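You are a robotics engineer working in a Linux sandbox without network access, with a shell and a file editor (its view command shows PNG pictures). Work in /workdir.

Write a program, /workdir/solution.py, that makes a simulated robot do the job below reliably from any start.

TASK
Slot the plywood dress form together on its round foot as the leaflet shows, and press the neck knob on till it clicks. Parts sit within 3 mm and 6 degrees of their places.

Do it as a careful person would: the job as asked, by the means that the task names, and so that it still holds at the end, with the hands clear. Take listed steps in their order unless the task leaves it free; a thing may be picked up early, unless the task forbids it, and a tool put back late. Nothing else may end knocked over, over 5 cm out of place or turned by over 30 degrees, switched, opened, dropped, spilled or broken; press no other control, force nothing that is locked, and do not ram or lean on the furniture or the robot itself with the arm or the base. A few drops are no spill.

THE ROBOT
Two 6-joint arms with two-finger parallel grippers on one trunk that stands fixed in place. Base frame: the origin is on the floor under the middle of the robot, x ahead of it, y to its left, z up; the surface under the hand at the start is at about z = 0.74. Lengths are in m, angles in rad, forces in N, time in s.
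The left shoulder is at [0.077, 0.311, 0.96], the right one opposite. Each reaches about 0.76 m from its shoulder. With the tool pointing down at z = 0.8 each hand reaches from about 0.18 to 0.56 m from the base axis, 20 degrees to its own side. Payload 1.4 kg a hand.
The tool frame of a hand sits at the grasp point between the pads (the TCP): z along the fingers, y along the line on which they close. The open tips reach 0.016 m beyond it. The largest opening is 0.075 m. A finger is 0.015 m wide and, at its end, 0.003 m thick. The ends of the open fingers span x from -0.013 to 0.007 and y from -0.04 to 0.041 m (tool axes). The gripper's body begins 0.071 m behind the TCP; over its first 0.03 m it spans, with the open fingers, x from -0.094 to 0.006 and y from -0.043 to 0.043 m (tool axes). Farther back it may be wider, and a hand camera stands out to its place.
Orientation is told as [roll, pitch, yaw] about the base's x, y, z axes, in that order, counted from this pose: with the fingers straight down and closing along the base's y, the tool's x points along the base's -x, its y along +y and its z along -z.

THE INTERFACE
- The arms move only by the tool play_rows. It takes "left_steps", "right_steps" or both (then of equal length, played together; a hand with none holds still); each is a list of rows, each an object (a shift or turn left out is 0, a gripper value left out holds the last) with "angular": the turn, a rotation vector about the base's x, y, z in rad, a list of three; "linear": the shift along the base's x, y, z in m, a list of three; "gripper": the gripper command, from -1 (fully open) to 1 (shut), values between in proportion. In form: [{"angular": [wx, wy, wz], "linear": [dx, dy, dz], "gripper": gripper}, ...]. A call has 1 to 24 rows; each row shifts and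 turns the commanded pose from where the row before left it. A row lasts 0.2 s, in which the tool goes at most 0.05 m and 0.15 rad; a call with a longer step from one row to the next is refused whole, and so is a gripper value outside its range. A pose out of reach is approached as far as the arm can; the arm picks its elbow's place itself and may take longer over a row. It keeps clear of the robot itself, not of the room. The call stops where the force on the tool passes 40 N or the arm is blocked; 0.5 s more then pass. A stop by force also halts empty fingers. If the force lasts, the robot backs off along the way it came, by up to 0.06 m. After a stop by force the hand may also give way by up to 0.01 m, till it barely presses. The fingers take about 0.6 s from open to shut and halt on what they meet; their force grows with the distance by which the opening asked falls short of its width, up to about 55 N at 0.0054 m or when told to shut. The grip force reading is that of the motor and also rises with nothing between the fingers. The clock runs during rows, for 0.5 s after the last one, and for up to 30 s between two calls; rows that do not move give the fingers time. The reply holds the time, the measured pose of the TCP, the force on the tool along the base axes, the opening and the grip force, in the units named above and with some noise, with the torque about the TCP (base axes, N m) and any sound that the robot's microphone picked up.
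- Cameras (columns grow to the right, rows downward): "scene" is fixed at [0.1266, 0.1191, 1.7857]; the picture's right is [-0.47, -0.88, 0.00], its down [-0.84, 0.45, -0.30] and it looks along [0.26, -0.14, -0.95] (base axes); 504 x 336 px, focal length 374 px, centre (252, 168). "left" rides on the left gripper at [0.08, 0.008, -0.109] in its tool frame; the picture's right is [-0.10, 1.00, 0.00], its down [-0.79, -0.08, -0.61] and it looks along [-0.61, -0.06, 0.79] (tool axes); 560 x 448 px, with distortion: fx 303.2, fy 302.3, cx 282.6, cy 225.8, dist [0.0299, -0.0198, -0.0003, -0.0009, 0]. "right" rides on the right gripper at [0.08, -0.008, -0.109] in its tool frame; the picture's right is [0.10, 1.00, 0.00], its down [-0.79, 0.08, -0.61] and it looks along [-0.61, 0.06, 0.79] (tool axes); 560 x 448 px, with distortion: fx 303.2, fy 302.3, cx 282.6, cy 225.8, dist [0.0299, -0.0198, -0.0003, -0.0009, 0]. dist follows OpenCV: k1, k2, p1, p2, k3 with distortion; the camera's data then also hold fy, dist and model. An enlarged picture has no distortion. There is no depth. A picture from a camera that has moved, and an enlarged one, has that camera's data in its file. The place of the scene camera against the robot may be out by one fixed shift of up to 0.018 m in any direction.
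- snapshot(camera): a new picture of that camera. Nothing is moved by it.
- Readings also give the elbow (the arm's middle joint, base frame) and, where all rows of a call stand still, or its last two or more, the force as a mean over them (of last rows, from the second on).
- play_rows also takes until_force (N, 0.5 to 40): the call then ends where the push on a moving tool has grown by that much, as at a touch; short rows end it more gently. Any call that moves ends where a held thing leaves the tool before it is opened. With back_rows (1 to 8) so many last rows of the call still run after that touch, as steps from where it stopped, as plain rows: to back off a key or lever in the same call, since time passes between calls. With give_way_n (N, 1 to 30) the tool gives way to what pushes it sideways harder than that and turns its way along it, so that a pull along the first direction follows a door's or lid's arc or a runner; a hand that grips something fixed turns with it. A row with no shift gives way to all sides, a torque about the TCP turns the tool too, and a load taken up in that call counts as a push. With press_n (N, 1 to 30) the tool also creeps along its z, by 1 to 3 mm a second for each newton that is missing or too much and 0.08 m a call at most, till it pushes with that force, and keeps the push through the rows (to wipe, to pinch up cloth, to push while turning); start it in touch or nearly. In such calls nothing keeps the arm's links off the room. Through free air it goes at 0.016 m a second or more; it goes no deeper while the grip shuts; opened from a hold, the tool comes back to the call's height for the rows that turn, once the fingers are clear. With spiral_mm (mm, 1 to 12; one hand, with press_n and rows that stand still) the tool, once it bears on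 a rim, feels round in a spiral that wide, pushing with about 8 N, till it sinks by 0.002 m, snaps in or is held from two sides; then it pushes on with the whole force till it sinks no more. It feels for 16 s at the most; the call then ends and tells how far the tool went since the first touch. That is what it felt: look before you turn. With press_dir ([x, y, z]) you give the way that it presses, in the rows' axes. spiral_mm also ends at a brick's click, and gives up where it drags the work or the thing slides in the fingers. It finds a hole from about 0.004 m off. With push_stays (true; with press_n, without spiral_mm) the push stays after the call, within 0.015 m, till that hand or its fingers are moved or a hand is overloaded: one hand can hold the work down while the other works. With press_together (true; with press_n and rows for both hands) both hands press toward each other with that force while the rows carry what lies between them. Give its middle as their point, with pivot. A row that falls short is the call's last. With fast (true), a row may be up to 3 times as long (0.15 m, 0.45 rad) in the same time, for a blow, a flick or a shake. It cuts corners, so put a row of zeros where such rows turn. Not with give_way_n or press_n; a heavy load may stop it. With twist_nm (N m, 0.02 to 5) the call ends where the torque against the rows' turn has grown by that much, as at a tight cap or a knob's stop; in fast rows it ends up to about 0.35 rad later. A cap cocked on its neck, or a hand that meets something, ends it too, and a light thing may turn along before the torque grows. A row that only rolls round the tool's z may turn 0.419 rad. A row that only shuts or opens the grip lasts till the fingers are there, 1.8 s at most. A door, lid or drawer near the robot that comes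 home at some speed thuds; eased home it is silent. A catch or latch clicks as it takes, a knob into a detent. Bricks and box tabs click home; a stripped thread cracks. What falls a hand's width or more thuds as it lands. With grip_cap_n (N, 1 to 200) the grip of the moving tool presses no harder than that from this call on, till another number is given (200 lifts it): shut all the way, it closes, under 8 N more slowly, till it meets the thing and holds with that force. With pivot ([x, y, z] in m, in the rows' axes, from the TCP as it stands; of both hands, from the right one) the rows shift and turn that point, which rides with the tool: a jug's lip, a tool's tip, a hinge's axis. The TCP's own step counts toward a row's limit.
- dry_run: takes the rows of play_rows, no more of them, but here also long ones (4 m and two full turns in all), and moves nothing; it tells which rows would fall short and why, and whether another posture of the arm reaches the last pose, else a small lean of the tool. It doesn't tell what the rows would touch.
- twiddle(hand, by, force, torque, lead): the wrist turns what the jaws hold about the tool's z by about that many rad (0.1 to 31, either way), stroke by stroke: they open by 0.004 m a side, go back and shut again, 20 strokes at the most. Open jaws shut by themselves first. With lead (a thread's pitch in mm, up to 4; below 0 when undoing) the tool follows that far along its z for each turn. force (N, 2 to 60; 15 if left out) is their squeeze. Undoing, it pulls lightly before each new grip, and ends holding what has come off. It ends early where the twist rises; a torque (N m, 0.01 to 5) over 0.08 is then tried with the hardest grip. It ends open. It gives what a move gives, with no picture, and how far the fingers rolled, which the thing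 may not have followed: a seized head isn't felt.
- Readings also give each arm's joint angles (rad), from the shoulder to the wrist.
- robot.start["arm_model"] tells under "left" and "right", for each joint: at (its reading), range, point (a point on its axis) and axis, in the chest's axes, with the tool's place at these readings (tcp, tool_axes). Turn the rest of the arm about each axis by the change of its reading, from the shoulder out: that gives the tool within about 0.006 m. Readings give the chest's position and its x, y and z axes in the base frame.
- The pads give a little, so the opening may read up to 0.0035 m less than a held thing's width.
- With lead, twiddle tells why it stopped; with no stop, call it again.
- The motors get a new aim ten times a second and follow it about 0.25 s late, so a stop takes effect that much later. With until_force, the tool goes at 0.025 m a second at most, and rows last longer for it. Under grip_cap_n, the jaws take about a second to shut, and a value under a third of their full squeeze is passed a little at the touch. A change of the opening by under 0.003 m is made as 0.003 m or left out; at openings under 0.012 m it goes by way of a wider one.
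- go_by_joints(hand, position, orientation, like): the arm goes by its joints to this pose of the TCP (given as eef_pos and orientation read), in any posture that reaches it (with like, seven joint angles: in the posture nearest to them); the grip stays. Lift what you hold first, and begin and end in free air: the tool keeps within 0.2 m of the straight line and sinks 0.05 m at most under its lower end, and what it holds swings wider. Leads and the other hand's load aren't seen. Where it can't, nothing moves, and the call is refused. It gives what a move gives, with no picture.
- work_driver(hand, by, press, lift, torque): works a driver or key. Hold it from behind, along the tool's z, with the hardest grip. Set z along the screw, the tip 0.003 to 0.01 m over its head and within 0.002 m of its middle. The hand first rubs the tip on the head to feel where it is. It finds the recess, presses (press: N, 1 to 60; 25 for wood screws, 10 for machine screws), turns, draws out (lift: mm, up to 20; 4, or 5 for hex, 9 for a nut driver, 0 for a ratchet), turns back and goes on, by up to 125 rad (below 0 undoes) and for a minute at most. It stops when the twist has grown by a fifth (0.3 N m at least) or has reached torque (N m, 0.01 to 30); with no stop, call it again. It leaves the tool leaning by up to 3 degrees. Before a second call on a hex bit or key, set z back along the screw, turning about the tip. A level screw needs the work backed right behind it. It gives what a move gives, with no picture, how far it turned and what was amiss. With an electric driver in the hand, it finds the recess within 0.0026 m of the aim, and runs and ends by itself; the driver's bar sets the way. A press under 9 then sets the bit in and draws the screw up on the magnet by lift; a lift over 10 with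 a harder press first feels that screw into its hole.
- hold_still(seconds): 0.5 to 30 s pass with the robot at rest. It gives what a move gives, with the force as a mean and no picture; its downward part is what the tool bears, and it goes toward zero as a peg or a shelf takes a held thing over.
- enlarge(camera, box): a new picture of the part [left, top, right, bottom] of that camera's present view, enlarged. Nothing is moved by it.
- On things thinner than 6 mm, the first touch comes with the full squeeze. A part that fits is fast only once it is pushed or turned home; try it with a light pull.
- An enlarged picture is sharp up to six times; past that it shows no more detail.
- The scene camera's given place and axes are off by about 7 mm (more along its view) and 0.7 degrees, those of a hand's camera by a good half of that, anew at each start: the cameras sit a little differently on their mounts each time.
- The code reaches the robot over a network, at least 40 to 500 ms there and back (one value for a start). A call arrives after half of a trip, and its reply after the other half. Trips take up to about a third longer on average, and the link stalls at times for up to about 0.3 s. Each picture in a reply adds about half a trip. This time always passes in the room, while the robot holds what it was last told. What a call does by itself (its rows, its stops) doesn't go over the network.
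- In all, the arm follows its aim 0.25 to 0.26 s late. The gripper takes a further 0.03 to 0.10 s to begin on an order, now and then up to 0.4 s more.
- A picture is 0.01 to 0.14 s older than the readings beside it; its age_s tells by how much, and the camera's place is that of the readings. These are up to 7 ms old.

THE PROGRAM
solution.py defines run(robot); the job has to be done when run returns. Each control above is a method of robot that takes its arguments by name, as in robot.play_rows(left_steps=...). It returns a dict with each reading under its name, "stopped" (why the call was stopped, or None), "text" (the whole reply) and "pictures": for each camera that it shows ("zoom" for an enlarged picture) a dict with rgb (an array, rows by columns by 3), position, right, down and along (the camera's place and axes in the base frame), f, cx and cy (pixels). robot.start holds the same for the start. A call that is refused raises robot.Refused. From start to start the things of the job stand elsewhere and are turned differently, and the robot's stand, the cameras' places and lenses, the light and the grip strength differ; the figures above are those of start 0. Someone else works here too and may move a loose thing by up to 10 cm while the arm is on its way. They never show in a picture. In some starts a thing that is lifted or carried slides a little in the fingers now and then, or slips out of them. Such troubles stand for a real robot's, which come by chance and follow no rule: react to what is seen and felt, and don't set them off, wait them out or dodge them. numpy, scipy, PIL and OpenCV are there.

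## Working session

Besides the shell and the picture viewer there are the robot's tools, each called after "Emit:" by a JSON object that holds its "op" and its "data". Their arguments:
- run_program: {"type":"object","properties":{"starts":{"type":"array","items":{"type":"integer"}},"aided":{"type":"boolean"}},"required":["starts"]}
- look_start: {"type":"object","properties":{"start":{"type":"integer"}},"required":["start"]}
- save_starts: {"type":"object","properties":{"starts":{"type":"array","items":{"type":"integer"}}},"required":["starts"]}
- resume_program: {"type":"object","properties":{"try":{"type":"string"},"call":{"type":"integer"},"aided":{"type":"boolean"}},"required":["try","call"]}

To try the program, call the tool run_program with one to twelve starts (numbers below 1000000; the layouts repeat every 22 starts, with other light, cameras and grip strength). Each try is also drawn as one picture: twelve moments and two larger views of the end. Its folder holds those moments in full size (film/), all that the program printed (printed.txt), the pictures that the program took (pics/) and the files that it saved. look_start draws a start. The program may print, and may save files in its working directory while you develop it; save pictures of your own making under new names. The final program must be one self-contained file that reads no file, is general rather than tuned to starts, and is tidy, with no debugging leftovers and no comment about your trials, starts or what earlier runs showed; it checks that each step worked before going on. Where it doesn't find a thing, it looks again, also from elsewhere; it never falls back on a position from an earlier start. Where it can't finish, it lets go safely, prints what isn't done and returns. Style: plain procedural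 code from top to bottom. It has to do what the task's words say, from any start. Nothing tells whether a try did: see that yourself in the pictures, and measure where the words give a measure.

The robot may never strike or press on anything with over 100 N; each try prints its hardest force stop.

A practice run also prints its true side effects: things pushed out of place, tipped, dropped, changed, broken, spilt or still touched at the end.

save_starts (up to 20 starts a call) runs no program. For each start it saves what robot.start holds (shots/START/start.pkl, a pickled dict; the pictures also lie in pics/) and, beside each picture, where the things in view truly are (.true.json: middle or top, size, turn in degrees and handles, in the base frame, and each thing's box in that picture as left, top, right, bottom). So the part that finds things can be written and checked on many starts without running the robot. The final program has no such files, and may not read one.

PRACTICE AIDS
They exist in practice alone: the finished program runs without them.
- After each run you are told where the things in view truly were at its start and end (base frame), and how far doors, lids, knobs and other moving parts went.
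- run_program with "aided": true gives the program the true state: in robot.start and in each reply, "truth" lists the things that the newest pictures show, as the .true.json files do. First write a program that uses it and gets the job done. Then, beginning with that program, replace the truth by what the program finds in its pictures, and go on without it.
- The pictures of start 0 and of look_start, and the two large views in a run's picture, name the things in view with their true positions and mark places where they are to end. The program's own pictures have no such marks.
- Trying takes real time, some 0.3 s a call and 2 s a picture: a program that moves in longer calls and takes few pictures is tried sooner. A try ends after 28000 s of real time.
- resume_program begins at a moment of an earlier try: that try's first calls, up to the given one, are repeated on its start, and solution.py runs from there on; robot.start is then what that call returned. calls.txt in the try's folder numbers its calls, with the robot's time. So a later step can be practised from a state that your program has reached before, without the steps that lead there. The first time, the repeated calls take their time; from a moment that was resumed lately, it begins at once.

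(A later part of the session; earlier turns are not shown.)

```bash
cd /workdir/dev; cat src/f_*.py src/g_*.py
```

```text
# ---------------------------------------------------------------- motion

def cut_short(reply):
    return reply['stopped'] or 'out of reach' in reply['text']


def play(world, hand, rows, **options):
    """Run rows in calls of an allowed length and keep track of the commanded pose; returns the last reply."""
    for k in range(0, len(rows), 24):
        reply = world['robot'].play_rows(**{hand + '_steps': rows[k:k + 24]}, **options)
        world['reply'] = {**world['reply'], **reply}
        for each in HANDS:
            note_tool(world, each, read_pose(world['reply'], each))
        if cut_short(reply):
            break
    aim = world['aim'][hand]
    for row in rows:
        aim = pose(spin(row.get('angular', 0 * X)) @ aim[:3, :3], aim[:3, 3] + row.get('linear', 0))
    world['aim'][hand] = world['told'][hand] if cut_short(reply) else aim
    return reply


def row_between(A, B, share=1):
    rotation = Rotation.from_matrix(B[:3, :3] @ A[:3, :3].T).as_rotvec()
    return {'linear': ((B - A)[:3, 3] * share).tolist(), 'angular': (rotation * share).tolist()}


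def rows_between(A, B, step):
    distance, angle = apart(A, B)
    count = int(max(distance * MM / step, np.radians(angle) / min(4 * step, 0.14))) + 1
    return [row_between(A, B, 1 / count)] * count


def follow(poses, step):
    return [row for A, B in zip(poses, poses[1:]) for row in rows_between(A, B, step)]


def set_fingers(world, hand, opening):
    """Ask for an opening and return the one reached."""
    order = float(np.clip(1 - 2 * opening / WIDEST, -1, 1))
    return play(world, hand, [{'gripper': order}])[hand + '_opening']


def shut_gently(world, hand):
    """Shut the fingers with growing force and return the opening reached."""
    for force in (4, 8, 12, 200):
        play(world, hand, [{'gripper': 1}] + [{}] * 4, grip_cap_n=force)
    return world['reply'][hand + '_opening']


def lag(world, hand):
    """How many mm the tool is short of its command; the soft arm presses with a newton for every four."""
    return apart(world['told'][hand], world['aim'][hand])[0]


def slacken(world, hand):
    """Take the command back to where the tool is, so that it presses on nothing."""
    play(world, hand, rows_between(world['aim'][hand], world['told'][hand], 0.01))
    world['aim'][hand] = world['told'][hand]


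def move(world, hand, rows, leeway=15):
    """Play rows and make sure that the hand followed them and still has its load."""
    stopped, name = cut_short(play(world, hand, rows)), held_by(world, hand)
    if name and world['reply'][hand + '_opening'] < MM:
        forget(world, name)
        raise Setback(f'the {name} slipped out of the fingers')
    if stopped or lag(world, hand) > leeway:
        slacken(world, hand)
        raise Setback(f'the {hand} hand was held up')


def aim_for(world, hand, T):
    """The reading at which the tool truly has this pose."""
    return arm_chain(hand, joints_for(world, hand, T)[0])[2]


def nudge(world, hand, T, step=0.007, leeway=15):
    """Move the tool straight to a true pose."""
    move(world, hand, rows_between(world['told'][hand], aim_for(world, hand, T), step), leeway)


def settle(world, hand, T, tolerance, point=np.zeros(3)):
    """Bring a point of the tool within so many mm of where this pose has it, always from above.

    Friction holds each joint short of its aim, but by the same amount after every descent.
    """
    for gain in (1, 1, 0.8, 0.8, 0.6, 0.6):
        told, aim = world['told'][hand], aim_for(world, hand, T)
        error = (apply(aim, point) - apply(told, point)) * [1, 1, 0.3] / MM
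        if np.linalg.norm(error) < tolerance and apart(told, aim)[1] < 0.2 + tolerance:
            break
        leaning = max(0, (told - world['aim'][hand])[2, 3] - 0.005)
        aim = shifted(told @ from_twist(gain * to_twist(inverse(told) @ aim)), Z * leaning)
        over = shifted(aim, Z * 0.01)
        move(world, hand, rows_between(told, over, 0.008) + rows_between(over, aim, 0.003))


def rise(world, hand, height):
    nudge(world, hand, shifted(where(world, hand), Z * height))


def other_hand(hand):
    return next(each for each in HANDS if each != hand)


def surroundings(world, hand, ignore=(), sweep=0):
    """What a hand has to keep clear of: the things as solids, and as balls the other arm, sinking by the sweep."""
    other = other_hand(hand)
    solids = [(inverse(where(world, name)), solid, middle(world, name), radius_of(name)) for name in things(world)
              if name not in ignore and world['parent'][name] != hand
              for solid in SHAPES[name]['solids'] + world['stands'].get(name, [])]
    joints = arm_chain(other, arm_joints(other, world['told'][other])[0])[0]
    arm = np.c_[np.r_[np.linspace(joints[2], joints[3], 6), joints[4:5]], np.full(7, 0.045)]
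    balls = gripper_balls(world['reply'][other + '_opening'])
    balls = np.r_[thinned(balls, 50), BALLS]
    balls = np.r_[arm, np.c_[apply(where(world, other), balls[:, :3]), balls[:, 3] + 0.015]]
    return solids, np.concatenate([balls - [0, 0, depth, 0] for depth in np.arange(0, sweep + 0.02, 0.03)])


def clearance(around, balls, T):
    """How far balls that ride with the tool at this pose stay from the table and all around."""
    solids, other_arm = around
    points, radii = apply(T, balls[:, :3]), balls[:, 3]
    gap = (points[:, 2] - radii).min() - TABLE
    for into, solid, centre, radius in solids:
        near = np.linalg.norm(points - centre, axis=1) - radii - radius < gap
        if near.any():
            gap = min(gap, (solid_distance(solid, apply(into, points[near])) - radii[near]).min())
    few = np.r_[0:len(points):17, np.nonzero(radii > 0.02)[0]]
    between = np.linalg.norm(points[few, None] - other_arm[:, :3], axis=2) - radii[few, None] - other_arm[:, 3]
    return min(gap, between.min())


def hand_balls(world, hand):
    """The hand as it is now, with what it holds."""
    balls, name = gripper_balls(world['reply'][hand + '_opening']), held_by(world, hand)
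    if not name:
        return balls
    load = apply(relative(world, hand, name)[0], thinned(SHAPES[name]['edges'], 200)[:, :3])
    return np.r_[balls, np.c_[load, np.zeros(len(load))]]


def home(hand):
    return pose(tool_axes(0, 20), (0.29, 0.42 * HANDS[hand], 0.99))


def route(world, hand, stops):
    """The joint readings along each leg of a way through these poses; no legs if one of them is out of reach."""
    corners = [joints_for(world, hand, T) for T in stops]
    if any(margin < 0.002 and apart(T, stops[0])[0] > 1 for T, (_, margin) in zip(stops, corners)):
        return []
    return [np.linspace(a, b, 2 * int(np.abs((b - a) * [0.55, 0.5, 0.45, 0.3, 0.2, 0.13]).max() / 0.024) + 3)
            for (a, _), (b, _) in zip(corners, corners[1:]) if np.any(a != b)]


def tool_poses(world, hand, readings):
    return [world['told'][hand]] + [arm_chain(hand, joints)[2] for joints in readings]


def raised(T, height):
    return shifted(T, Z * max(0, height - T[2, 3]))


def detours(hand, start, goal):
    """Stops to try between two poses: across at the height of the higher one, at others, by way of home, at random."""
    level = min(max(start[2, 3], goal[2, 3]), 0.99) * (np.linalg.norm((goal - start)[:2, 3]) > 0.03)
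    for between in ([], [home(hand)]):
        for height in sorted([level, 0, *np.arange(0.85, 1.1, 0.04)], key=lambda height: abs(height - level - 0.005)):
            yield [raised(start, height), *between, raised(goal, height)]
    for _ in range(80):
        up, down = (raised(T, RANDOM.uniform(0.75, 1)) for T in (start, goal))
        out, back = (shifted(T, RANDOM.normal(0.2 * (home(hand) - T)[:3, 3], (0.06, 0.06, 0.02))) for T in (up, down))
        yield [up, out, back, down]


def clear_ways(world, hand, goal):
    """Ways to a pose that gain room as they leave its ends: first the roomy ones, then the tight ones."""
    start, around, balls = where(world, hand), surroundings(world, hand), hand_balls(world, hand)
    ends, tight = [(T[:3, 3], clearance(around, balls, T)) for T in (start, goal)], []
    for stops in detours(hand, start, goal):
        legs, least = route(world, hand, [start, *stops, goal]), 1
        for T in (true_tool(world, hand, joints) for leg in legs for joints in leg[1:]):
            scant, ample = (min([most] + [gap - less + slope * np.linalg.norm(T[:3, 3] - end) for end, gap in ends])
                            for most, less, slope in ((0.012, 0.003, 0.1), (0.025, 0.001, 0.2)))
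            least = min(least, (clearance(around, balls, T) - scant) / (ample - scant))
            if least < 0:
                break
        if legs and least >= 1:
            yield legs
        elif legs and least >= 0:
            tight.append((least, legs))
    yield from (legs for _, legs in sorted(tight, key=lambda entry: -entry[0]))


def arms_meet(world, hand, legs, sweep):
    """Whether the robot would meet itself on these legs, or at their end while the other hand sinks by the sweep."""
    other = other_hand(hand)
    way = tool_poses(world, hand, [joints for leg in legs for joints in thinned(leg, 18 // len(legs) + 1)[1:]])
    way.append(shifted(way[-1], unit((world['told'][other] - way[-1])[:3, 3]) * 0.015 * (sweep > 0)))
    own = [row_between(A, B) for A, B in zip(way, way[1:])]
    sinking = [{'linear': [0, 0, step]} for step in [0.012] + [-(sweep + 0.015) / 4] * 4 if sweep]
    rows = {hand + '_steps': own + [{}] * len(sinking), other + '_steps': [{}] * len(own) + sinking}
    return 'would meet' in world['robot'].dry_run(**rows)['text']


def free_way(world, hand, goal, sweep=0):
    for legs in islice(clear_ways(world, hand, goal), 3 if sweep else 8):
        if not arms_meet(world, hand, legs, sweep):
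            return tool_poses(world, hand, [joints for leg in legs for joints in leg[2::2]])
    return None


def travel(world, hand, goal):
    way = free_way(world, hand, goal)
    if way is None:
        raise Setback(f'the {hand} hand has no free way')
    move(world, hand, follow(way, 0.035))
    settle(world, hand, goal, 4)


def go_home(world, hands=HANDS):
    """Take the empty hands out of the way, the higher one first."""
    for hand in sorted(hands, key=lambda hand: -world['told'][hand][2, 3]):
        if not held_by(world, hand) and apart(where(world, hand), home(hand))[0] > 15:
            travel(world, hand, home(hand))


def face_spot(world, hand, spot, distance, elevation, headings, sweep=0):
    """Bring a hand's camera to look at a spot, as nearly from this elevation and one of these headings as it can."""
    around, balls = surroundings(world, hand, sweep=sweep), hand_balls(world, hand)
    options = [(min(abs(wrapped(heading - wish)) for wish in headings) / 25 + abs(up - elevation) / 20 + farther / 0.04,
                heading, up, distance + farther)
               for heading in range(-110, 111, 10) for up in range(10, 71, 10) for farther in (0, 0.04, 0.1, 0.18)]
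    if world['reply'][hand + '_opening'] < WIDEST - 0.003 and not held_by(world, hand):
        set_fingers(world, hand, WIDEST)
    for _, heading, up, away in sorted(options):
        axes = tool_axes(heading, 67 - up)
        T = pose(axes, spot - away * turn(Z, heading) @ turn(Y, up) @ X - axes @ world['mount'][hand][:3, 3])
        if joints_for(world, hand, T)[1] > 0.012 and clearance(around, balls, T) > 0.025:
            way = free_way(world, hand, T, sweep)
            if way:
                return move(world, hand, follow(way, 0.035))
    raise Setback(f'the {hand} camera cannot be brought to look')


def azimuth(hand, spot):
    return heading_of(spot - shoulder(hand))


# ---------------------------------------------------------------- finding things

# Spots that together show the table in front of the robot, and those beside it to which a thing may roll.
SPOTS = [np.array([x, y, TABLE + 0.02]) for x in (0.54, 0.38) for y in (0.05, 0.3, -0.2, -0.42)]
OUTSKIRTS = [np.array([x, y, TABLE + 0.02]) for x in (0.5, 0.3) for y in (0.55, -0.6)]


def rests(name, disorder):
    """The ways a thing may lie: as it was laid out (disorder 0), fallen flat (1) or leaning anyhow (2).

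    Each is its axes, the height of what it lies on, its leeway in degrees and mm, and whether it stands in its rail.
    """
    yaws = [turn(Z, angle) for angle in range(0, 360, 15)]
    if name == 'foot':
        return [(R, 0, 0.05, 0.3, False) for R in yaws[:6]]
    if name in BOARDS:
        return [(turn(Z, angle), 0, 0.05, 0.3, False) for angle in range(0, 180, 10)]
    if name == 'knob':
        tipped = [R @ turn(Y, tilt) for tilt in (90, 138) for R in yaws] + [R @ turn(Y, 22) for R in yaws[::3]]
        return [(R, 4, 8, 5, False) for R in [np.eye(3), turn(Y, 180)] + tipped]
    if name in HOOPS:
        leaning = [(R @ turn(X, tilt), 4, 8, 8, False) for R in yaws for tilt in (20, 40, 60, 80)]
        return ([(np.eye(3), 16, 0.3, 0.5, False)], [(np.eye(3), 8, 8, 8, False)], leaning)[disorder]
    faces = [np.eye(3), turn(Z, 180)][:1 + (name == 'narrow bodice')]
    racked = [(R @ F, 8, 1, 0.5, True) for R in yaws[:12] for F in faces]
    flat = [(R @ turn(X, 90) @ F, 5, 10, 8, False) for R in yaws for F in faces]
    leaning = [(R @ turn(X, tilt) @ turn(Y, roll) @ F, 4, 10, 8, False)
               for R in yaws for tilt in (5, 35, 62) for roll in range(0, 360, 20) for F in faces]
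    return (racked, flat, leaning)[disorder]


def best_places(view, into, name, ways, grid, step):
    """For each way of lying, the place over the table where colour and outline fit best; the best ones first."""
    colour, found = likeness(view, SHAPES[name]['colour']), []
    for axes, floor, lean, rise, racked in ways if len(grid) else ():
        centre = grid.mean(0)
        T = lying(name, axes, centre + Z * (TABLE + floor * MM))
        edges, skin = facing(name, into @ T, racked)
        if len(skin) < 5:
            continue
        shifts = ((grid - centre) @ into[:3, :3].T)[:, None].astype(np.float32)
        probes = apply(into @ T, thinned(skin, 13)[:, :3]).astype(np.float32)
        hues = look_up(colour, project(view, probes + shifts)).mean(1)
        keep, edges = np.nonzero(hues > 0.4)[0], thinned(edges, 70)
        if len(keep):
            blur = max(1.5, 0.7 * step * view['f'] / (into @ T)[2, 3])
            marks = np.minimum(hues[keep], 0.8) * nearness(view, apply(into @ T, edges[:, :3]) + shifts[keep],
                                                           edge_normals(into @ T, edges, shifts[keep])[1], blur)
            found.append((marks.max(), shifted(T, grid[keep[marks.argmax()]] - centre), lean, rise, racked))
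    found.sort(key=lambda entry: -entry[0])
    return [entry[1:] for entry in found if entry[0] > 0.3]


def guesses_on_table(world, view, name, disorder=0):
    """Likely poses of a thing on the table, each with its leeway."""
    into, step = inverse(where(world, view['camera'])), max(0.0025, radius_of(name) / 10)
    grid = np.mgrid[0.2:0.71:step, -0.75:0.72:step, 0:1].reshape(3, -1).T
    for other in things(world):
        distance = np.linalg.norm((grid - middle(world, other))[:, :2], axis=1)
        if other in BOARDS.get(name, ()):
            grid = grid[distance < 0.13]
        elif other != name and other not in BOARDS:
            grid = grid[distance > 0.4 * radius_of(other)]
    spots = apply(into, grid + Z * (TABLE + 0.014))
    reach = 2 * int(0.5 * radius_of(name) * view['f'] / np.median(np.abs(spots[:, 2]))) + 9
    colour = cv2.dilate(likeness(view, SHAPES[name]['colour']), np.ones((reach, reach)))
    grid = grid[in_picture(view, spots, -20) & (look_up(colour, project(view, spots)) > 0.6)]
    if name == 'knob':
        grid = grid[in_sight(view, apply(into, grid + Z * (TABLE + 0.018)), screens(world, view['camera'], name))]
        for board, stands in world['stands'].items():
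            for solid in stands:
                grid = grid[outline_distance(solid, apply(inverse(where(world, board)), grid)) > 0.004]
    return best_places(view, into, name, rests(name, disorder), grid, step)


def guesses_on_form(world, view, name):
    """Poses in and above a part's seat, each with its leeway; a hoop may also hang aslant."""
    seats = seats_for(world, name)[:2 if name in ('short skirt', 'narrow bodice') else 1]
    guesses = [(shifted(seat, Z * height), 2 + 5 * (height > 0), 2 + 6 * (height > 0), False)
               for seat in seats for height in np.arange(0, hover_of(name), 0.015)]
    if name in HOOPS:
        grid = np.mgrid[-0.04:0.04:0.004, -0.04:0.04:0.004, 0.02:0.12:0.004].reshape(3, -1).T
        into, axis = inverse(where(world, view['camera'])), seats[0][:3, 3] * [1, 1, 0]
        guesses += best_places(view, into, name, rests(name, 2), grid + axis, 0.004)[:16]
    return guesses


def find_in(world, view, name, guesses, least_share, least_mark):
    """Try guesses of a thing's pose against a view and take in the best; true if it was there."""
    camera, matches = view['camera'], []
    into, others = inverse(where(world, camera)), screens(world, camera, name)
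    for T, lean, rise, racked in guesses:
        centre, play = apply(T, middle_of(name)), 1.5 + radius_of(name) / 12 / MM
        match = measure(view, name, into @ T, about(T, centre, (lean + 2.5, lean + 2.5, 8, play, play, rise + 4)),
                        racked, others)
        mark = match['support'] * min(1, match['colour'] / 0.7)
        if mark > least_mark and match['share'] > least_share and match['skin'] > 10:
            matches.append((mark, match, T, about(T, centre, (lean, lean, 30, 50, 50, rise)), racked))
    if not matches:
        return False
    _, match, T, covariance, racked = max(matches, key=lambda entry: entry[0])
    put(world, name, T, None, covariance)
    absorb(world, camera, name, match['pose'], match['noise'])
    (world['racked'].add if racked else world['racked'].discard)(name)
    return True


def find(world, view, name, disorder=0):
    """Search the table in a view for a thing; how the small knob lies is told from an enlarged picture."""
    guesses, tried = guesses_on_table(world, view, name, disorder), []
    if name != 'knob':
        return find_in(world, view, name, guesses[:4 + 4 * disorder], 0.5 if name in BOARDS else 0.65,
                       0.8 if disorder else 0.7)
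    for spot in (apply(guess[0], middle_of(name)) for guess in guesses):
        if len(tried) < 3 and all(np.linalg.norm(spot - other) > 0.02 for other in tried):
            tried.append(spot)
            close = take_view(world, view['camera'].split()[0], star(spot, 0.035))
            if find_in(world, close, name, guesses_on_table(world, close, name)[:12], 0.75, 0.8):
                return True
    return False


def form(world):
    return ['foot', *world['seated']]


def find_form(world, view, stood):
    """Search a view for the foot with all that sits on it, around where it stood; true if most of it was there."""
    camera, guesses = view['camera'], []
    grid = np.mgrid[-0.12:0.121:0.004, -0.12:0.121:0.004, 0:1].reshape(3, -1).T
    shifts = (grid @ where(world, camera)[:3, :3])[:, None]
    for angle in range(-90, 90, 10):
        world['local']['foot'], marks = swivel(stood[:3, 3], angle) @ stood, -abs(angle) / 3000
        for name in form(world):
            T = relative(world, camera, name)[0]
            edges = thinned(visible(view, name, T, False, screens(world, camera, name))[0], 50)
            if len(edges):
                near = nearness(view, apply(T, edges[:, :3]) + shifts, edge_normals(T, edges, shifts)[1], 3)
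                marks = marks + near / len(form(world))
        guesses.append((np.max(marks), shifted(where(world, 'foot'), grid[np.argmax(marks)])))
    for _, T in sorted(guesses, key=lambda guess: -guess[0])[:3]:
        put(world, 'foot', T, None, about(T, T[:3, 3], (0.05, 0.05, 5, 5, 5, 0.5)))
        if sum(observe(world, view, name) for name in form(world)) > 0.6 * len(form(world)):
            return True
    world['local']['foot'] = stood
    return False


def forget(world, name):
    world['last_seen'][name] = middle(world, name)
    del world['local'][name]


def view_spot(world, source, spot, radius):
    """A view of the table round a spot, from above."""
    if source in HANDS:
        go_home(world, [other_hand(source)])
        face_spot(world, source, spot, 0.18 + radius, 50, [azimuth(source, spot) / 2])
    view = take_view(world, source, spot + np.r_[np.c_[circle(radius, 12), np.zeros(12)], [(X + Z) * radius * 0.65]])
    for name in things(world):
        observe(world, view, name)
    return view


def free_hands(world, spot):
    """The hands that hold nothing, the nearer one to a spot first."""
    return sorted((hand for hand in HANDS if not held_by(world, hand)), key=lambda hand: -HANDS[hand] * spot[1])


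def likely_spot(world, name):
    """Where a thing was last seen, else amid the things that belong with it."""
    fellows = next((parts for board, parts in BOARDS.items() if name in (board, *parts)), ())
    spots = [middle(world, each) for each in fellows if each in things(world) and each not in world['seated']]
    return world['last_seen'].get(name, np.mean(spots or SPOTS[:1], axis=0))


def table_views(world, near, radius):
    """Views round a spot and then all over the table, with every camera and never twice from the same standpoint."""
    near = np.clip(near, (0.34, -0.5, 0), (0.62, 0.5, TABLE + 0.02))
    for choice, wider in ((0, 0), (-1, 0.05)):
        for spot in [near] + sorted(SPOTS + OUTSKIRTS, key=lambda spot: np.linalg.norm(spot - near)):
            spot = spot + RANDOM.normal(0, (0.015, 0.03, 0)) * (1 if spot is not near else 0.4)
            for source in (free_hands(world, spot)[choice * (abs(spot[1]) < 0.25)], 'scene'):
                yield view_spot(world, source, spot, radius + wider)


def find_on_table(world, name, count=None):
    """Search so many views for a thing, starting where it is likely to be; true if it was found."""
    views = islice(table_views(world, likely_spot(world, name), max(0.13, radius_of(name))), count)
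    disorders = range(name in HOOPS and name in world['last_seen'], 3 if name in PANELS + HOOPS else 1)
    return any(find(world, view, name, disorder) for view in views for disorder in disorders)


def survey(world):
    """Look over the table with both hands' cameras, look again for what is missing, and note what the parts rest on."""
    go_home(world)
    order = ('foot', 'tall skirt', 'short skirt', 'wide bodice', 'narrow bodice', *HOOPS, *BOARDS, 'knob')
    for spot in SPOTS:
        missing = [name for name in order if name not in things(world)]
        if set(missing) <= set(BOARDS):
            break
        view = view_spot(world, free_hands(world, spot)[0], spot, 0.18)
        for name in missing:
            if name not in BOARDS or len(set(BOARDS[name]) & set(things(world))) > 1:
                find(world, view, name)
    for name in order:
        if name not in things(world):
            find_on_table(world, name, 2 if name in BOARDS else 8)
    for board, height in zip(BOARDS, (12, 8)):
        loops = [loop + relative(world, board, name)[0][:2, 3] / MM for name in BOARDS[board]
                 if {board, name} <= set(things(world)) for loop in STANDS[name]]
        world['stands'][board] = [slab(loops, 0, height)] if loops else []


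def search(world, name):
    """Look for a lost thing on the form, if it was lost there, and then on the table."""
    last = likely_spot(world, name)
    if name in SEATS and np.linalg.norm((last - middle(world, 'foot'))[:2]) < 0.08:
        for hand in free_hands(world, last):
            spot = seat_of(world, name)[:3, 3] + Z * hover_of(name) / 2
            go_home(world, [other_hand(hand)])
            face_spot(world, hand, spot, 0.3, 30, [azimuth(hand, spot)])
            view = take_view(world, hand, star(spot, 0.1))
            for each in form(world):
                observe(world, view, each)
            if find_in(world, view, name, guesses_on_form(world, view, name), 0.35, 0.7):
                return
    if not find_on_table(world, name):
        raise Setback(f'the {name} cannot be found')


def search_form(world):
    """Find the foot anew after it was moved."""
    stood = where(world, 'foot')
    world['last_seen']['foot'] = stood[:3, 3]
    if not world['seated']:
        return search(world, 'foot')
    for hand in free_hands(world, stood[:3, 3]):
        spot = stood[:3, 3] + Z * 0.05
        go_home(world, [other_hand(hand)])
        face_spot(world, hand, spot, 0.42, 45, [azimuth(hand, spot)])
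        if find_form(world, take_view(world, hand, star(spot, 0.18)), stood):
            return
    raise Setback('the form cannot be found')


def free_spots(world, hand, radius):
    """Bare spots of the table in front of a hand, the roomiest and handiest first."""
    spots = np.mgrid[0.35:0.52:0.04, -0.3:0.31:0.04, TABLE:1].reshape(3, -1).T
    view = view_spot(world, 'scene', spots.mean(0), 0.32)
    seen = apply(inverse(where(world, 'scene')), spots)
    bare = look_up(view['distances'].min(0), project(view, seen)) * seen[:, 2] / view['f']
    solids = surroundings(world, hand)[0]
    room = np.min([solid_distance(solid, apply(into, spots)) for into, solid, _, _ in solids], axis=0)
    marks = np.minimum(room, radius + 0.07) + np.minimum(bare, radius + 0.02)
    return spots[np.argsort(np.abs(spots[:, 1] - 0.1 * HANDS[hand]) / 10 - marks)]


def wake_up(world):
    """Note each camera's lens and calibrate those on the hands."""
    for source in ('scene', *HANDS):
        picture = world['robot'].start['pictures'][source]
        world['lens'][source] = dict(f=picture['f'], centre=np.array([picture['cx'], picture['cy']]),
                                     size=np.array(picture['rgb'].shape[1::-1]), white=white_of(picture))
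        if source in HANDS and not calibrate_camera(world, source, picture):
            print(f'the {source} camera could not be calibrated')
```

```bash
cd /workdir/dev; cat src/h_*.py src/i_*.py
```

```text
# ---------------------------------------------------------------- seats and grips

# In the leaflet's order: what each part sits on, how high and turned how far, and the heights above
# that seat at which it is lined up anew because another pair of edges is about to meet.
SEATS = {
    'short skirt': ('foot', -12, 0, (16, 6, 0)),
    'tall skirt': ('short skirt', 0, 90, (106, 85, 61, 38, 16, 0)),
    'large hoop': ('tall skirt', 28, 0, (103, 28, 9, 0)),
    'middle hoop': ('tall skirt', 54, 0, (77, 26, 9, 0)),
    'small hoop': ('tall skirt', 78, 0, (53, 24, 9, 0)),
    'wide bodice': ('tall skirt', 102, 90, (28, 16, 0)),
    'narrow bodice': ('wide bodice', 24, 90, (68, 44, 28, 0)),
    'knob': ('wide bodice', 76, 0, (16, 2)),
}
# The point between the pads as its distance from the part's axis and its height, and the width there.
HOLDS = {'short skirt': (0, 68, 58), 'tall skirt': (0, 117, 26), 'wide bodice': (0, 86.5, 16),
         'narrow bodice': (0, 63, 16), 'large hoop': (47.8, 3, 12), 'middle hoop': (36.8, 3, 12),
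         'small hoop': (0, 3, 64), 'knob': (0, 11, 26)}
# Further heights and widths at which a panel can be taken out of an awkward place.
SPARE_HOLDS = {'short skirt': ((3, 44), (89, 38)), 'tall skirt': ((3, 44), (66, 58)),
               'wide bodice': ((8, 25), (51, 43)), 'narrow bodice': ((5, 27), (48, 24))}
HOVER = 0.010
PITCHES = range(-100, 101, 5)


def symmetry(name):
    """The least turn about its own axis that leaves a part as good as it was."""
    return 180 if name in PANELS else 90 if name == 'foot' else 0.01


def variants(name, T):
    step = max(symmetry(name), 10)
    return [T @ pose(turn(Z, angle)) for angle in np.arange(0, 360, step)]


def nearest_variant(name, T, near):
    """The pose T turned about its axis, as far as the part's symmetry allows, toward another."""
    R = T[:3, :3].T @ near[:3, :3]
    angle = np.degrees(np.arctan2(R[1, 0] - R[0, 1], R[0, 0] + R[1, 1]))
    return T @ pose(turn(Z, angle - wrapped(angle, symmetry(name))))


def seat_of(world, name):
    base, height, angle, _ = SEATS[name]
    below = where(world, base) if base == 'foot' or base in world['seated'] else seat_of(world, base)
    seat = below @ pose(turn(Z, angle), Z * height * MM)
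    return nearest_variant('foot', seat, where(world, name)) if base == 'foot' and name in things(world) else seat


def seats_for(world, name):
    return variants('foot' if SEATS[name][0] == 'foot' else name, seat_of(world, name))


def hover_of(name):
    return SEATS[name][3][0] * MM + HOVER


def open_for(width):
    return min(WIDEST, (width + 22) * MM)


def grip_at(point, axes):
    return pose(axes, point - axes @ PAD)


def grips(name, pitches):
    """Poses of the tool in a part's frame, by pitch and side; the fingers close across the part's axis.

    Fingers that point toward a panel's top take it lower, so that their tips do not pass its end.
    """
    radius, height, _ = HOLDS[name]
    heights = height - np.maximum(np.abs(list(pitches)) - 90, 0) / 5.5 * (name in PANELS)
    return {(pitch, side): grip_at((X * side + Z * level) * MM, tool_axes(90, pitch))
            for pitch, level in zip(pitches, heights) for side in {radius, -radius}}


def spare_grips(name):
    """For each width, grips that only serve to move a panel: across it at other heights, and on its faces."""
    slants = [(pitch, side) for pitch in range(-180, 180, 10) for side in (1, -1)]
    points, found = SHAPES[name]['edges'][:, :3] - middle_of(name), {4: {}}
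    for height, width in SPARE_HOLDS[name]:
        found[width] = {(pitch, side): grip_at(Z * height * MM, tool_axes(90 * side, pitch)) for pitch, side in slants}
    for pitch, side in slants:
        axes = tool_axes(90 + 90 * side, pitch)
        entry = (points @ axes[:, 2])[np.abs(points @ axes[:, 0]) < 0.006].min()
        found[4][pitch, side] = grip_at(middle_of(name) + axes[:, 2] * (entry + 0.009), axes)
    return found


def off_the_floor(name, T, G, balls):
    """The tool's pose for a grip on a part, raised till the fingertips just reach the floor or pass over a rail."""
    floor = apply(T, SHAPES[name]['edges'][:, :3])[:, 2].min()
    depth = floor - apply(T @ G, balls[balls[:, 2] > 0, :3])[:, 2].min()
    if floor < TABLE + 0.012:
        return shifted(T @ G, Z * np.clip(depth, 0, 7 * MM))
    return shifted(T @ G, Z * np.clip(depth + 3 * MM, 0, 10 * MM) * (name in PANELS))


def closing_balls(name, width):
    """The open hand as balls; for a panel, which may lie among others, with the tips' way till they meet it."""
    balls = [gripper_balls(opening) for opening in np.linspace(open_for(width), width * MM, 1 + 2 * (name in PANELS))]
    return np.concatenate([balls[0], *(each[each[:, 2] > -0.01] for each in balls[1:])])


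def holding_balls(name):
    return gripper_balls((HOLDS[name][2] + 2) * MM)


def ease(world, hand, around, balls, T, lift):
    """From 0 to 1, how well a hand can be at this pose and on the way straight up from it."""
    margin = min(joints_for(world, hand, shifted(T, Z * height))[1] for height in (0, lift))
    if margin < 0.004:
        return 0
    gap = min(clearance(around, balls, shifted(T, Z * height)) for height in (0.005, 0.015, 0.03, lift))
    reach, room = np.tanh(margin / 0.02), np.tanh(max(gap, 0) / 0.004)
    return 0.8 * min(reach, room) + 0.2 * reach * room


def trust(world, hand, name, tool):
    """From 0 to 1: the less, the oftener a grip like this one has missed the part."""
    offsets = [apart(tool, T) for *who, T in world['misses'] if who == [hand, name]]
    return 0.35 ** sum(distance < 35 and angle < 14 for distance, angle in offsets)


def ways_to_hold(world, name, poses, choice, balls, lift, hands=HANDS):
    """For each hand and grip, the easiest way of holding the part at one of these poses: its ease and the tool's pose.

    The fingers must pass between the blocks under a hoop.
    """
    ways = {}
    on_blocks = name in HOOPS and name not in world['last_seen'] and abs(poses[0][2, 3] - TABLE - 0.017) < 0.005
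    blocks = wrapped(heading_of(where(world, 'hoop board')[:3, 0]), 90) if 'hoop board' in things(world) else 0
    for hand in hands:
        around = surroundings(world, hand, [name])
        for key, G in choice.items():
            tools = [off_the_floor(name, T, G, balls) for T in poses
                     if (T @ G)[2, 2] < 0.3 and abs((T @ G)[2, 1]) < 0.5 and arm_joints(hand, T @ G)[1] > -0.01]
            tools = [T for T in tools if not on_blocks or abs(wrapped(heading_of(T[:3, 1]) - 90 - blocks, 180)) < 12]
            marks = [ease(world, hand, around, balls, T, lift) * (1 - abs(T[2, 1])) * trust(world, hand, name, T)
                     for T in tools]
            if max(marks, default=0) > 0.1:
                ways[hand, key] = max(marks), tools[np.argmax(marks)]
    return ways


def ways_to_take(world, name, pitches, T=None):
    poses = variants(name, where(world, name) if T is None else T)
    return ways_to_hold(world, name, poses, grips(name, pitches), closing_balls(name, HOLDS[name][2]), 0.04)


def ways_to_move(world, name, T):
    """By width, hand and grip, all ways of picking up a part that lies at this pose, the spare grips marked down."""
    found = {(HOLDS[name][2], *way): each for way, each in ways_to_take(world, name, range(-145, 146, 5), T).items()}
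    for width, choice in spare_grips(name).items() if name in PANELS else ():
        ways = ways_to_hold(world, name, [T], choice, closing_balls(name, width), 0.04)
        found.update({(width, *way): (mark - 0.4, tool) for way, (mark, tool) in ways.items()})
    return found


def ways_to_seat(world, name, seats, pitches, hands=HANDS):
    return ways_to_hold(world, name, seats, grips(name, pitches), holding_balls(name), hover_of(name), hands)


def best_way(taking, seating, whim=0):
    """The way of taking a part that serves best at its seat too, and a mark from 0 to 1 for it."""
    marks = {way: (0.9 * min(taking[way][0], seating[way][0]) + 0.1 * max(taking[way][0], seating[way][0]))
             / (1 + abs(way[1][0] - 42) / 80) for way in taking if way in seating}
    way = max(marks, key=lambda way: marks[way] + whim * RANDOM.random(), default=None)
    return way, marks.get(way, 0)


def whim(world):
    """How much chance has a say in a choice: the more, the oftener the present part has gone wrong."""
    return min(0.1 * world['setbacks'].count(len(world['seated'])), 0.4)


def built_up_to(world, name):
    """A copy of the world in which all parts before this one sit in their seats."""
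    built = dict(world, local=dict(world['local']), parent=dict(world['parent']), seated=list(world['seated']))
    for each in list(SEATS)[len(world['seated']):list(SEATS).index(name)]:
        base, height, angle, _ = SEATS[each]
        built['local'][each], built['parent'][each] = pose(turn(Z, angle), Z * height * MM), base
        built['seated'].append(each)
    return built


def prospect(world, name, T, seating):
    """From 0 to 1, how well a part that lies at this pose can be taken and seated."""
    crowding = np.clip(np.linalg.norm((T - where(world, 'foot'))[:2, 3]) / 0.05 - 2, 0.2, 1)
    return crowding * best_way(ways_to_take(world, name, {key[0] for _, key in seating}, T), seating)[1]


def askew(name, axes):
    """How many degrees a part with these axes is from lying so that it can be taken well."""
    tilt = np.degrees(np.arccos(np.clip(axes[2, 1 if name in PANELS else 2], -1, 1)))
    return min(tilt, abs(tilt - (90 if name == 'knob' else 180)))


def lying(name, axes, spot):
    """The pose of a part with these axes that lies on a spot."""
    return pose(axes, spot - axes @ middle_of(name) * [1, 1, 0] - Z * (SHAPES[name]['edges'][:, :3] @ axes[2]).min())


# ---------------------------------------------------------------- handling

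def tool_for(world, hand, name, T):
    """The tool's pose that brings the part it holds to this pose."""
    return T @ inverse(relative(world, hand, name)[0])


def approach(world, hand, name, tool, width):
    """Come down on a part under the hand's own camera, till it is between the open fingers."""
    G = inverse(where(world, name)) @ tool
    set_fingers(world, hand, open_for(width))
    travel(world, hand, shifted(tool, Z * 0.04))
    for height in (0.02, 0):
        for _ in range(3):
            if name not in look(world, hand, [name], things(world) if height else ()):
                raise Setback(f'the {name} is not where it was')
            goal = shifted(nearest_variant(name, where(world, name), tool @ inverse(G)) @ G, Z * height)
            if np.linalg.norm((goal - where(world, hand))[:2, 3]) < 0.004:
                break
            settle(world, hand, shifted(goal, Z * 0.02), 1.5)
        nudge(world, hand, goal)
    if name not in HOOPS and look(world, hand, [name]):
        goal = nearest_variant(name, where(world, name), tool @ inverse(G)) @ G
    settle(world, hand, goal, 1)


def has_fallen(world, name):
    return name in PANELS and name not in world['racked'] and name not in world['seated']


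def take(world, hand, name, tool, width):
    """Shut the fingers on a part.

    Only their corners meet a fallen panel; shut gently, they slide along its slanted edges into the next notch.
    """
    world['misses'].append((hand, name, tool))
    approach(world, hand, name, tool, width)
    world['width'], world['goes'], gently = width, 0, has_fallen(world, name)
    opening = (shut_gently(world, hand) if gently else set_fingers(world, hand, 0)) / MM
    if not max(1, min(width - 5, width * (0.55 if gently else 1))) < opening < width + 3:
        set_fingers(world, hand, open_for(width))
        raise Setback(f'the fingers did not close on the {name} as they should')
    if gently:
        loosen(world, name, (2, 2, 3, 7, 7, 2))
        look(world, hand, [name])
    world['misses'].pop()


def lift_clear(world, hand, name, least):
    """Raise a held part by so much, or till it hovers if it is on the form."""
    _, height, aside, _ = misfit(world, name)
    rise(world, hand, max(least, (hover_of(name) - height * MM) * (aside < 30)))


def pick(world, hand, name, tool, width):
    """Take a part, lift it clear and see how it sits in the fingers."""
    take(world, hand, name, tool, width)
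    attach(world, name, hand)
    world['P'] += 1.5 ** 2 * unrest(world, name)
    world['racked'].discard(name)
    lift_clear(world, hand, name, 0.04)
    look(world, hand, [name])


def watch(world, hand, name):
    """Look at a part and the form beneath it with the other hand's camera and with the holder's."""
    above = min(where(world, name)[2, 3], seat_of(world, name)[2, 3] + SEATS[name][3][0] * MM) - 0.06
    sights = [look(world, each, [name, SEATS[name][0]], form(world), above) for each in (other_hand(hand), hand)]
    return any(name in seen and len(seen) > 1 for seen in sights)


def misfit(world, name):
    """A part's seat, its height above it and its distance from the seat's axis in mm, and the angle between them."""
    T = where(world, name)
    seat = nearest_variant(name, seat_of(world, name), T)
    offset = (inverse(seat) @ T)[:3, 3] / MM
    return seat, offset[2], np.hypot(*offset[:2]), apart(seat, T)[1]


def bring(world, hand, name, seat):
    """Carry a part to hover over its seat, and bring the other hand's camera to watch."""
    top = hover_of(name)
    travel(world, hand, tool_for(world, hand, name, shifted(seat, Z * top)))
    heading = heading_of(where(world, hand)[:3, 1]) - 90
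    elevation = (25, 40, 15)[round(10 * whim(world)) % 3]
    face_spot(world, other_hand(hand), seat[:3, 3] + Z * (top / 2 + 0.02), 0.27, elevation,
              [heading + 60 * HANDS[hand], heading + 120 * HANDS[hand]], top)


def lower(world, hand, name):
    """Lower a part into its seat stop by stop; push on where it rubs, draw back and line it up anew where it jams."""
    stops, level, goes, jams = SEATS[name][3], 0, 0, 0
    for _ in range(40):
        if not watch(world, hand, name):
            raise Setback(f'the {name} cannot be seen over the form')
        seat, height, aside, angle = misfit(world, name)
        arrived = not level or height < stops[level] + 2.5
        if arrived and level == len(stops) - 1:
            return
        goes += arrived
        lined_up = (level or goes > 1) and aside < 0.8 and angle < 0.8 or goes > (1 if level else 4)
        if arrived and lined_up:
            level, goes = level + 1, 0
        goal = tool_for(world, hand, name, seat @ pose(place=Z * (stops[level] - (level == len(stops) - 1)) * MM))
        if arrived and not lined_up:
            if lag(world, hand) > 8:
                slacken(world, hand)
            settle(world, hand, goal, 1 if level else 0.6, relative(world, hand, name)[0][:3, 3])
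        elif arrived or lag(world, hand) < 12:
            nudge(world, hand, goal, 0.005, 50)
        elif jams < 3:
            level, goes, jams = level - 1, 0, jams + 1
            slacken(world, hand)
            rise(world, hand, max(stops[level] - height, 5) * MM)
        else:
            break
    raise Setback(f'the {name} would not go into its seat')


def let_go(world, hand, name, parent, lift):
    if lag(world, hand) > 5:
        slacken(world, hand)
    attach(world, name, parent)
    set_fingers(world, hand, (world['width'] + (5 if HOLDS[name][0] else 14)) * MM)
    world['P'] += unrest(world, name)
    rise(world, hand, lift)


def ways_to_lay(world, hand, name, spot):
    """For each heading, the flattest pose in which a hand can easily put its part on a spot, and the tool's pose.

    A panel that is held by its faces is let lean, so that it falls flat.
    """
    G, around = relative(world, hand, name)[0], surroundings(world, hand)
    balls, lean = gripper_balls(open_for(world['width'])), turn(X, 25 if world['width'] < 5 else 0)
    for heading in range(-120, 121, 20):
        turned = [tool_axes(heading, pitch) @ lean @ G[:3, :3] for pitch in range(-45, 50, 3)]
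        for axes in sorted((R for R in turned if askew(name, R) < 75), key=lambda R: askew(name, R)):
            T = lying(name, axes, spot)
            tool = off_the_floor(name, T, inverse(G), balls)
            mark = ease(world, hand, around, balls, tool, 0.04)
            if mark > 0.6:
                yield mark, T, tool
                break


def set_down(world, hand, name):
    """Lay a part on a free spot, turned so that a new grip can bring it to its seat."""
    built, options = built_up_to(world, name), []
    seating = ways_to_seat(built, name, seats_for(built, name), PITCHES[1::2])
    for spot in free_spots(world, hand, radius_of(name))[:16:2]:
        for mark, T, tool in ways_to_lay(world, hand, name, spot):
            slant = askew(name, T)
            outlook = prospect(built, name, T, seating) if slant < 16 else 0
            options.append((outlook + mark / 5 - slant / 100 + whim(world) * RANDOM.random(), tool))
        if any(mark > 0.7 + whim(world) for mark, _ in options):
            break
    if not options:
        raise Setback(f'there is no way to lay the {name} down')
    tool = max(options, key=lambda option: option[0])[1]
    travel(world, hand, shifted(tool, Z * 0.03))
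    nudge(world, hand, shifted(tool, -Z * MM), 0.004, 25)
    let_go(world, hand, name, None, 0.06)
    forget(world, name)
    find(world, take_view(world, hand, star(world['last_seen'][name], radius_of(name) + 0.05)), name, 1)


def ways_to_push(world, name, shift):
    """For each hand, poses in which the shut fingertips stand just behind a panel that is to be shifted so."""
    points, tips = apply(where(world, name), SHAPES[name]['edges'][:, :3]), gripper_balls(0)[:, :3]
    in_line = points[np.abs((points - middle(world, name)) @ np.cross(Z, unit(shift))) < 0.008]
    spot = in_line[np.argmin(in_line @ (unit(shift) + Z))] - 0.015 * unit(shift)
    for hand in HANDS:
        for aside, pitch in product((-30, 0, 30), (5, 20, 35)):
            axes = tool_axes(azimuth(hand, spot) + aside, pitch)
            yield hand, pose(axes, spot - axes @ (tips[np.argmin(tips @ axes[2])] * [1, 0, 1]))


def best_push(world, name):
    """The hand, its pose and the shift by which a fallen panel is best pushed to where a grip reaches it."""
    T, balls, options = where(world, name), gripper_balls(0), []
    outline = np.c_[thinned(SHAPES[name]['edges'], 60)[:, :3], np.zeros(60)]
    around = {hand: surroundings(world, hand, [name]) for hand in HANDS}
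    for shift in np.c_[np.r_[circle(0.025, 12), circle(0.05, 18), circle(0.09, 18)], np.zeros(48)]:
        stages, ways = np.linspace(0 * shift, shift, 5), list(ways_to_push(world, name, shift))
        marks = [min(ease(world, hand, around[hand], balls, shifted(tool, 1.2 * stage), 0.04) for stage in stages)
                 for hand, tool in ways]
        hand, tool = ways[np.argmax(marks)]
        room = min(clearance(around[hand], outline, shifted(T, stage + Z * 0.004)) for stage in stages[1:])
        if max(marks) > 0.5 and room > 0:
            options += [(mark - 4 * shift[0] + whim(world) * RANDOM.random(), hand, tool, shift)
                        for mark, _ in ways_to_move(world, name, shifted(T, shift)).values()]
    if not options:
        raise Setback(f'there is no way to take the {name}')
    return max(options, key=lambda option: option[0])[1:]


def push(world, name):
    """Push a fallen panel that no grip reaches to where one does."""
    hand, tool, shift = best_push(world, name)
    start = middle(world, name)
    travel(world, hand, shifted(tool, Z * 0.04))
    look(world, hand, [name], things(world))
    tool = shifted(tool, middle(world, name) - start)
    set_fingers(world, hand, 0)
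    nudge(world, hand, tool)
    settle(world, hand, tool, 1.5)
    nudge(world, hand, shifted(tool, shift + 0.01 * unit(shift)), 0.005, 25)
    slacken(world, hand)
    rise(world, hand, 0.05)
    world['local'][name] = shifted(where(world, name), shift)
    forget(world, name)


def best_turn(world, handle):
    """The least turn of the form after which all further panels can be brought to it: angle, hand and tool's pose."""
    pitches, holding, options = range(20, 71, 10), ways_to_take(world, handle, range(30, 61, 10)), []
    anyhow = {(hand, (50, 0)): (1, None) for hand in HANDS}
    taking = {name: ways_to_take(world, name, pitches) or anyhow
              for name in PANELS if name in things(world) and name not in world['seated']}
    for angle in sorted(range(-48, 49, 4), key=abs):
        swing, worst = swivel(where(world, 'foot')[:3, 3], angle), 1
        for name, ways in taking.items():
            seats, hands = [swing @ T for T in seats_for(world, name)], {hand for hand, _ in ways}
            worst = min(worst, best_way(ways, ways_to_seat(world, name, seats, pitches, hands))[1])
        turners = [(min(mark, 50 * joints_for(world, hand, shifted(swing @ T, Z * 0.04))[1]), hand, T)
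                   for (hand, _), (mark, T) in holding.items()]
        mark, hand, tool = max(turners, key=lambda turner: turner[0], default=(-1, None, None))
        toll = 0.15 + abs(angle) / 300 + 0.25 * (abs(world['turned'] + angle) > 28)
        options.append((min(worst, 3 * mark) - toll if angle else worst, angle, hand, tool))
        if options[-1][0] > 0.55:
            break
    return max(options, key=lambda option: option[0])[1:]


def turn_form(world):
    """Turn the foot by the taller skirt panel in it, if the arms cannot serve it as it stands."""
    handle = world['seated'][:2][-1]
    angle, hand, tool = best_turn(world, handle)
    if not angle:
        return
    take(world, hand, handle, tool, HOLDS[handle][2])
    start, foot = where(world, hand), where(world, 'foot')
    swings = [swivel(foot[:3, 3], part) for part in np.linspace(0, angle, abs(angle) // 2 + 1)]
    play(world, hand, follow([aim_for(world, hand, swing @ start) for swing in swings], 0.01))
    world['local']['foot'], world['turned'] = swings[-1] @ foot, world['turned'] + angle
    loosen(world, 'foot', (0, 0, 2, 2, 2, 0))
    let_go(world, hand, handle, SEATS[handle][0], 0.04)
    if handle not in look(world, hand, [handle, 'foot'], world['seated']):
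        raise Setback('the form is not where it was turned to')
    go_home(world)


def press_knob(world):
    """Grip the knob where it rests on the neck and press it straight down, harder each time, till it clicks."""
    go_home(world)
    ways = ways_to_take(world, 'knob', range(20, 71, 5))
    if not ways:
        raise Setback('there is no grip for pressing the knob')
    hand, grip = max(ways, key=lambda way: ways[way][0] - way[1][0] / 80)
    take(world, hand, 'knob', ways[hand, grip][1], HOLDS['knob'][2])
    for force in (18, 23, 29):
        joints = arm_joints(hand, world['told'][hand])[0]
        aims = [arm_chain(hand, joints + pressing(hand, joints) * part)[2] for part in np.linspace(0, force, 12)]
        heard = str(play(world, hand, follow(aims + aims[::-1], 0.045)).get('heard'))
        if 'snap' in heard or 'click' in heard:
            world['clicked'] = True
            break
    let_go(world, hand, 'knob', SEATS['knob'][0], 0.04)
    if not world['clicked']:
        raise Setback('the knob did not click')
```

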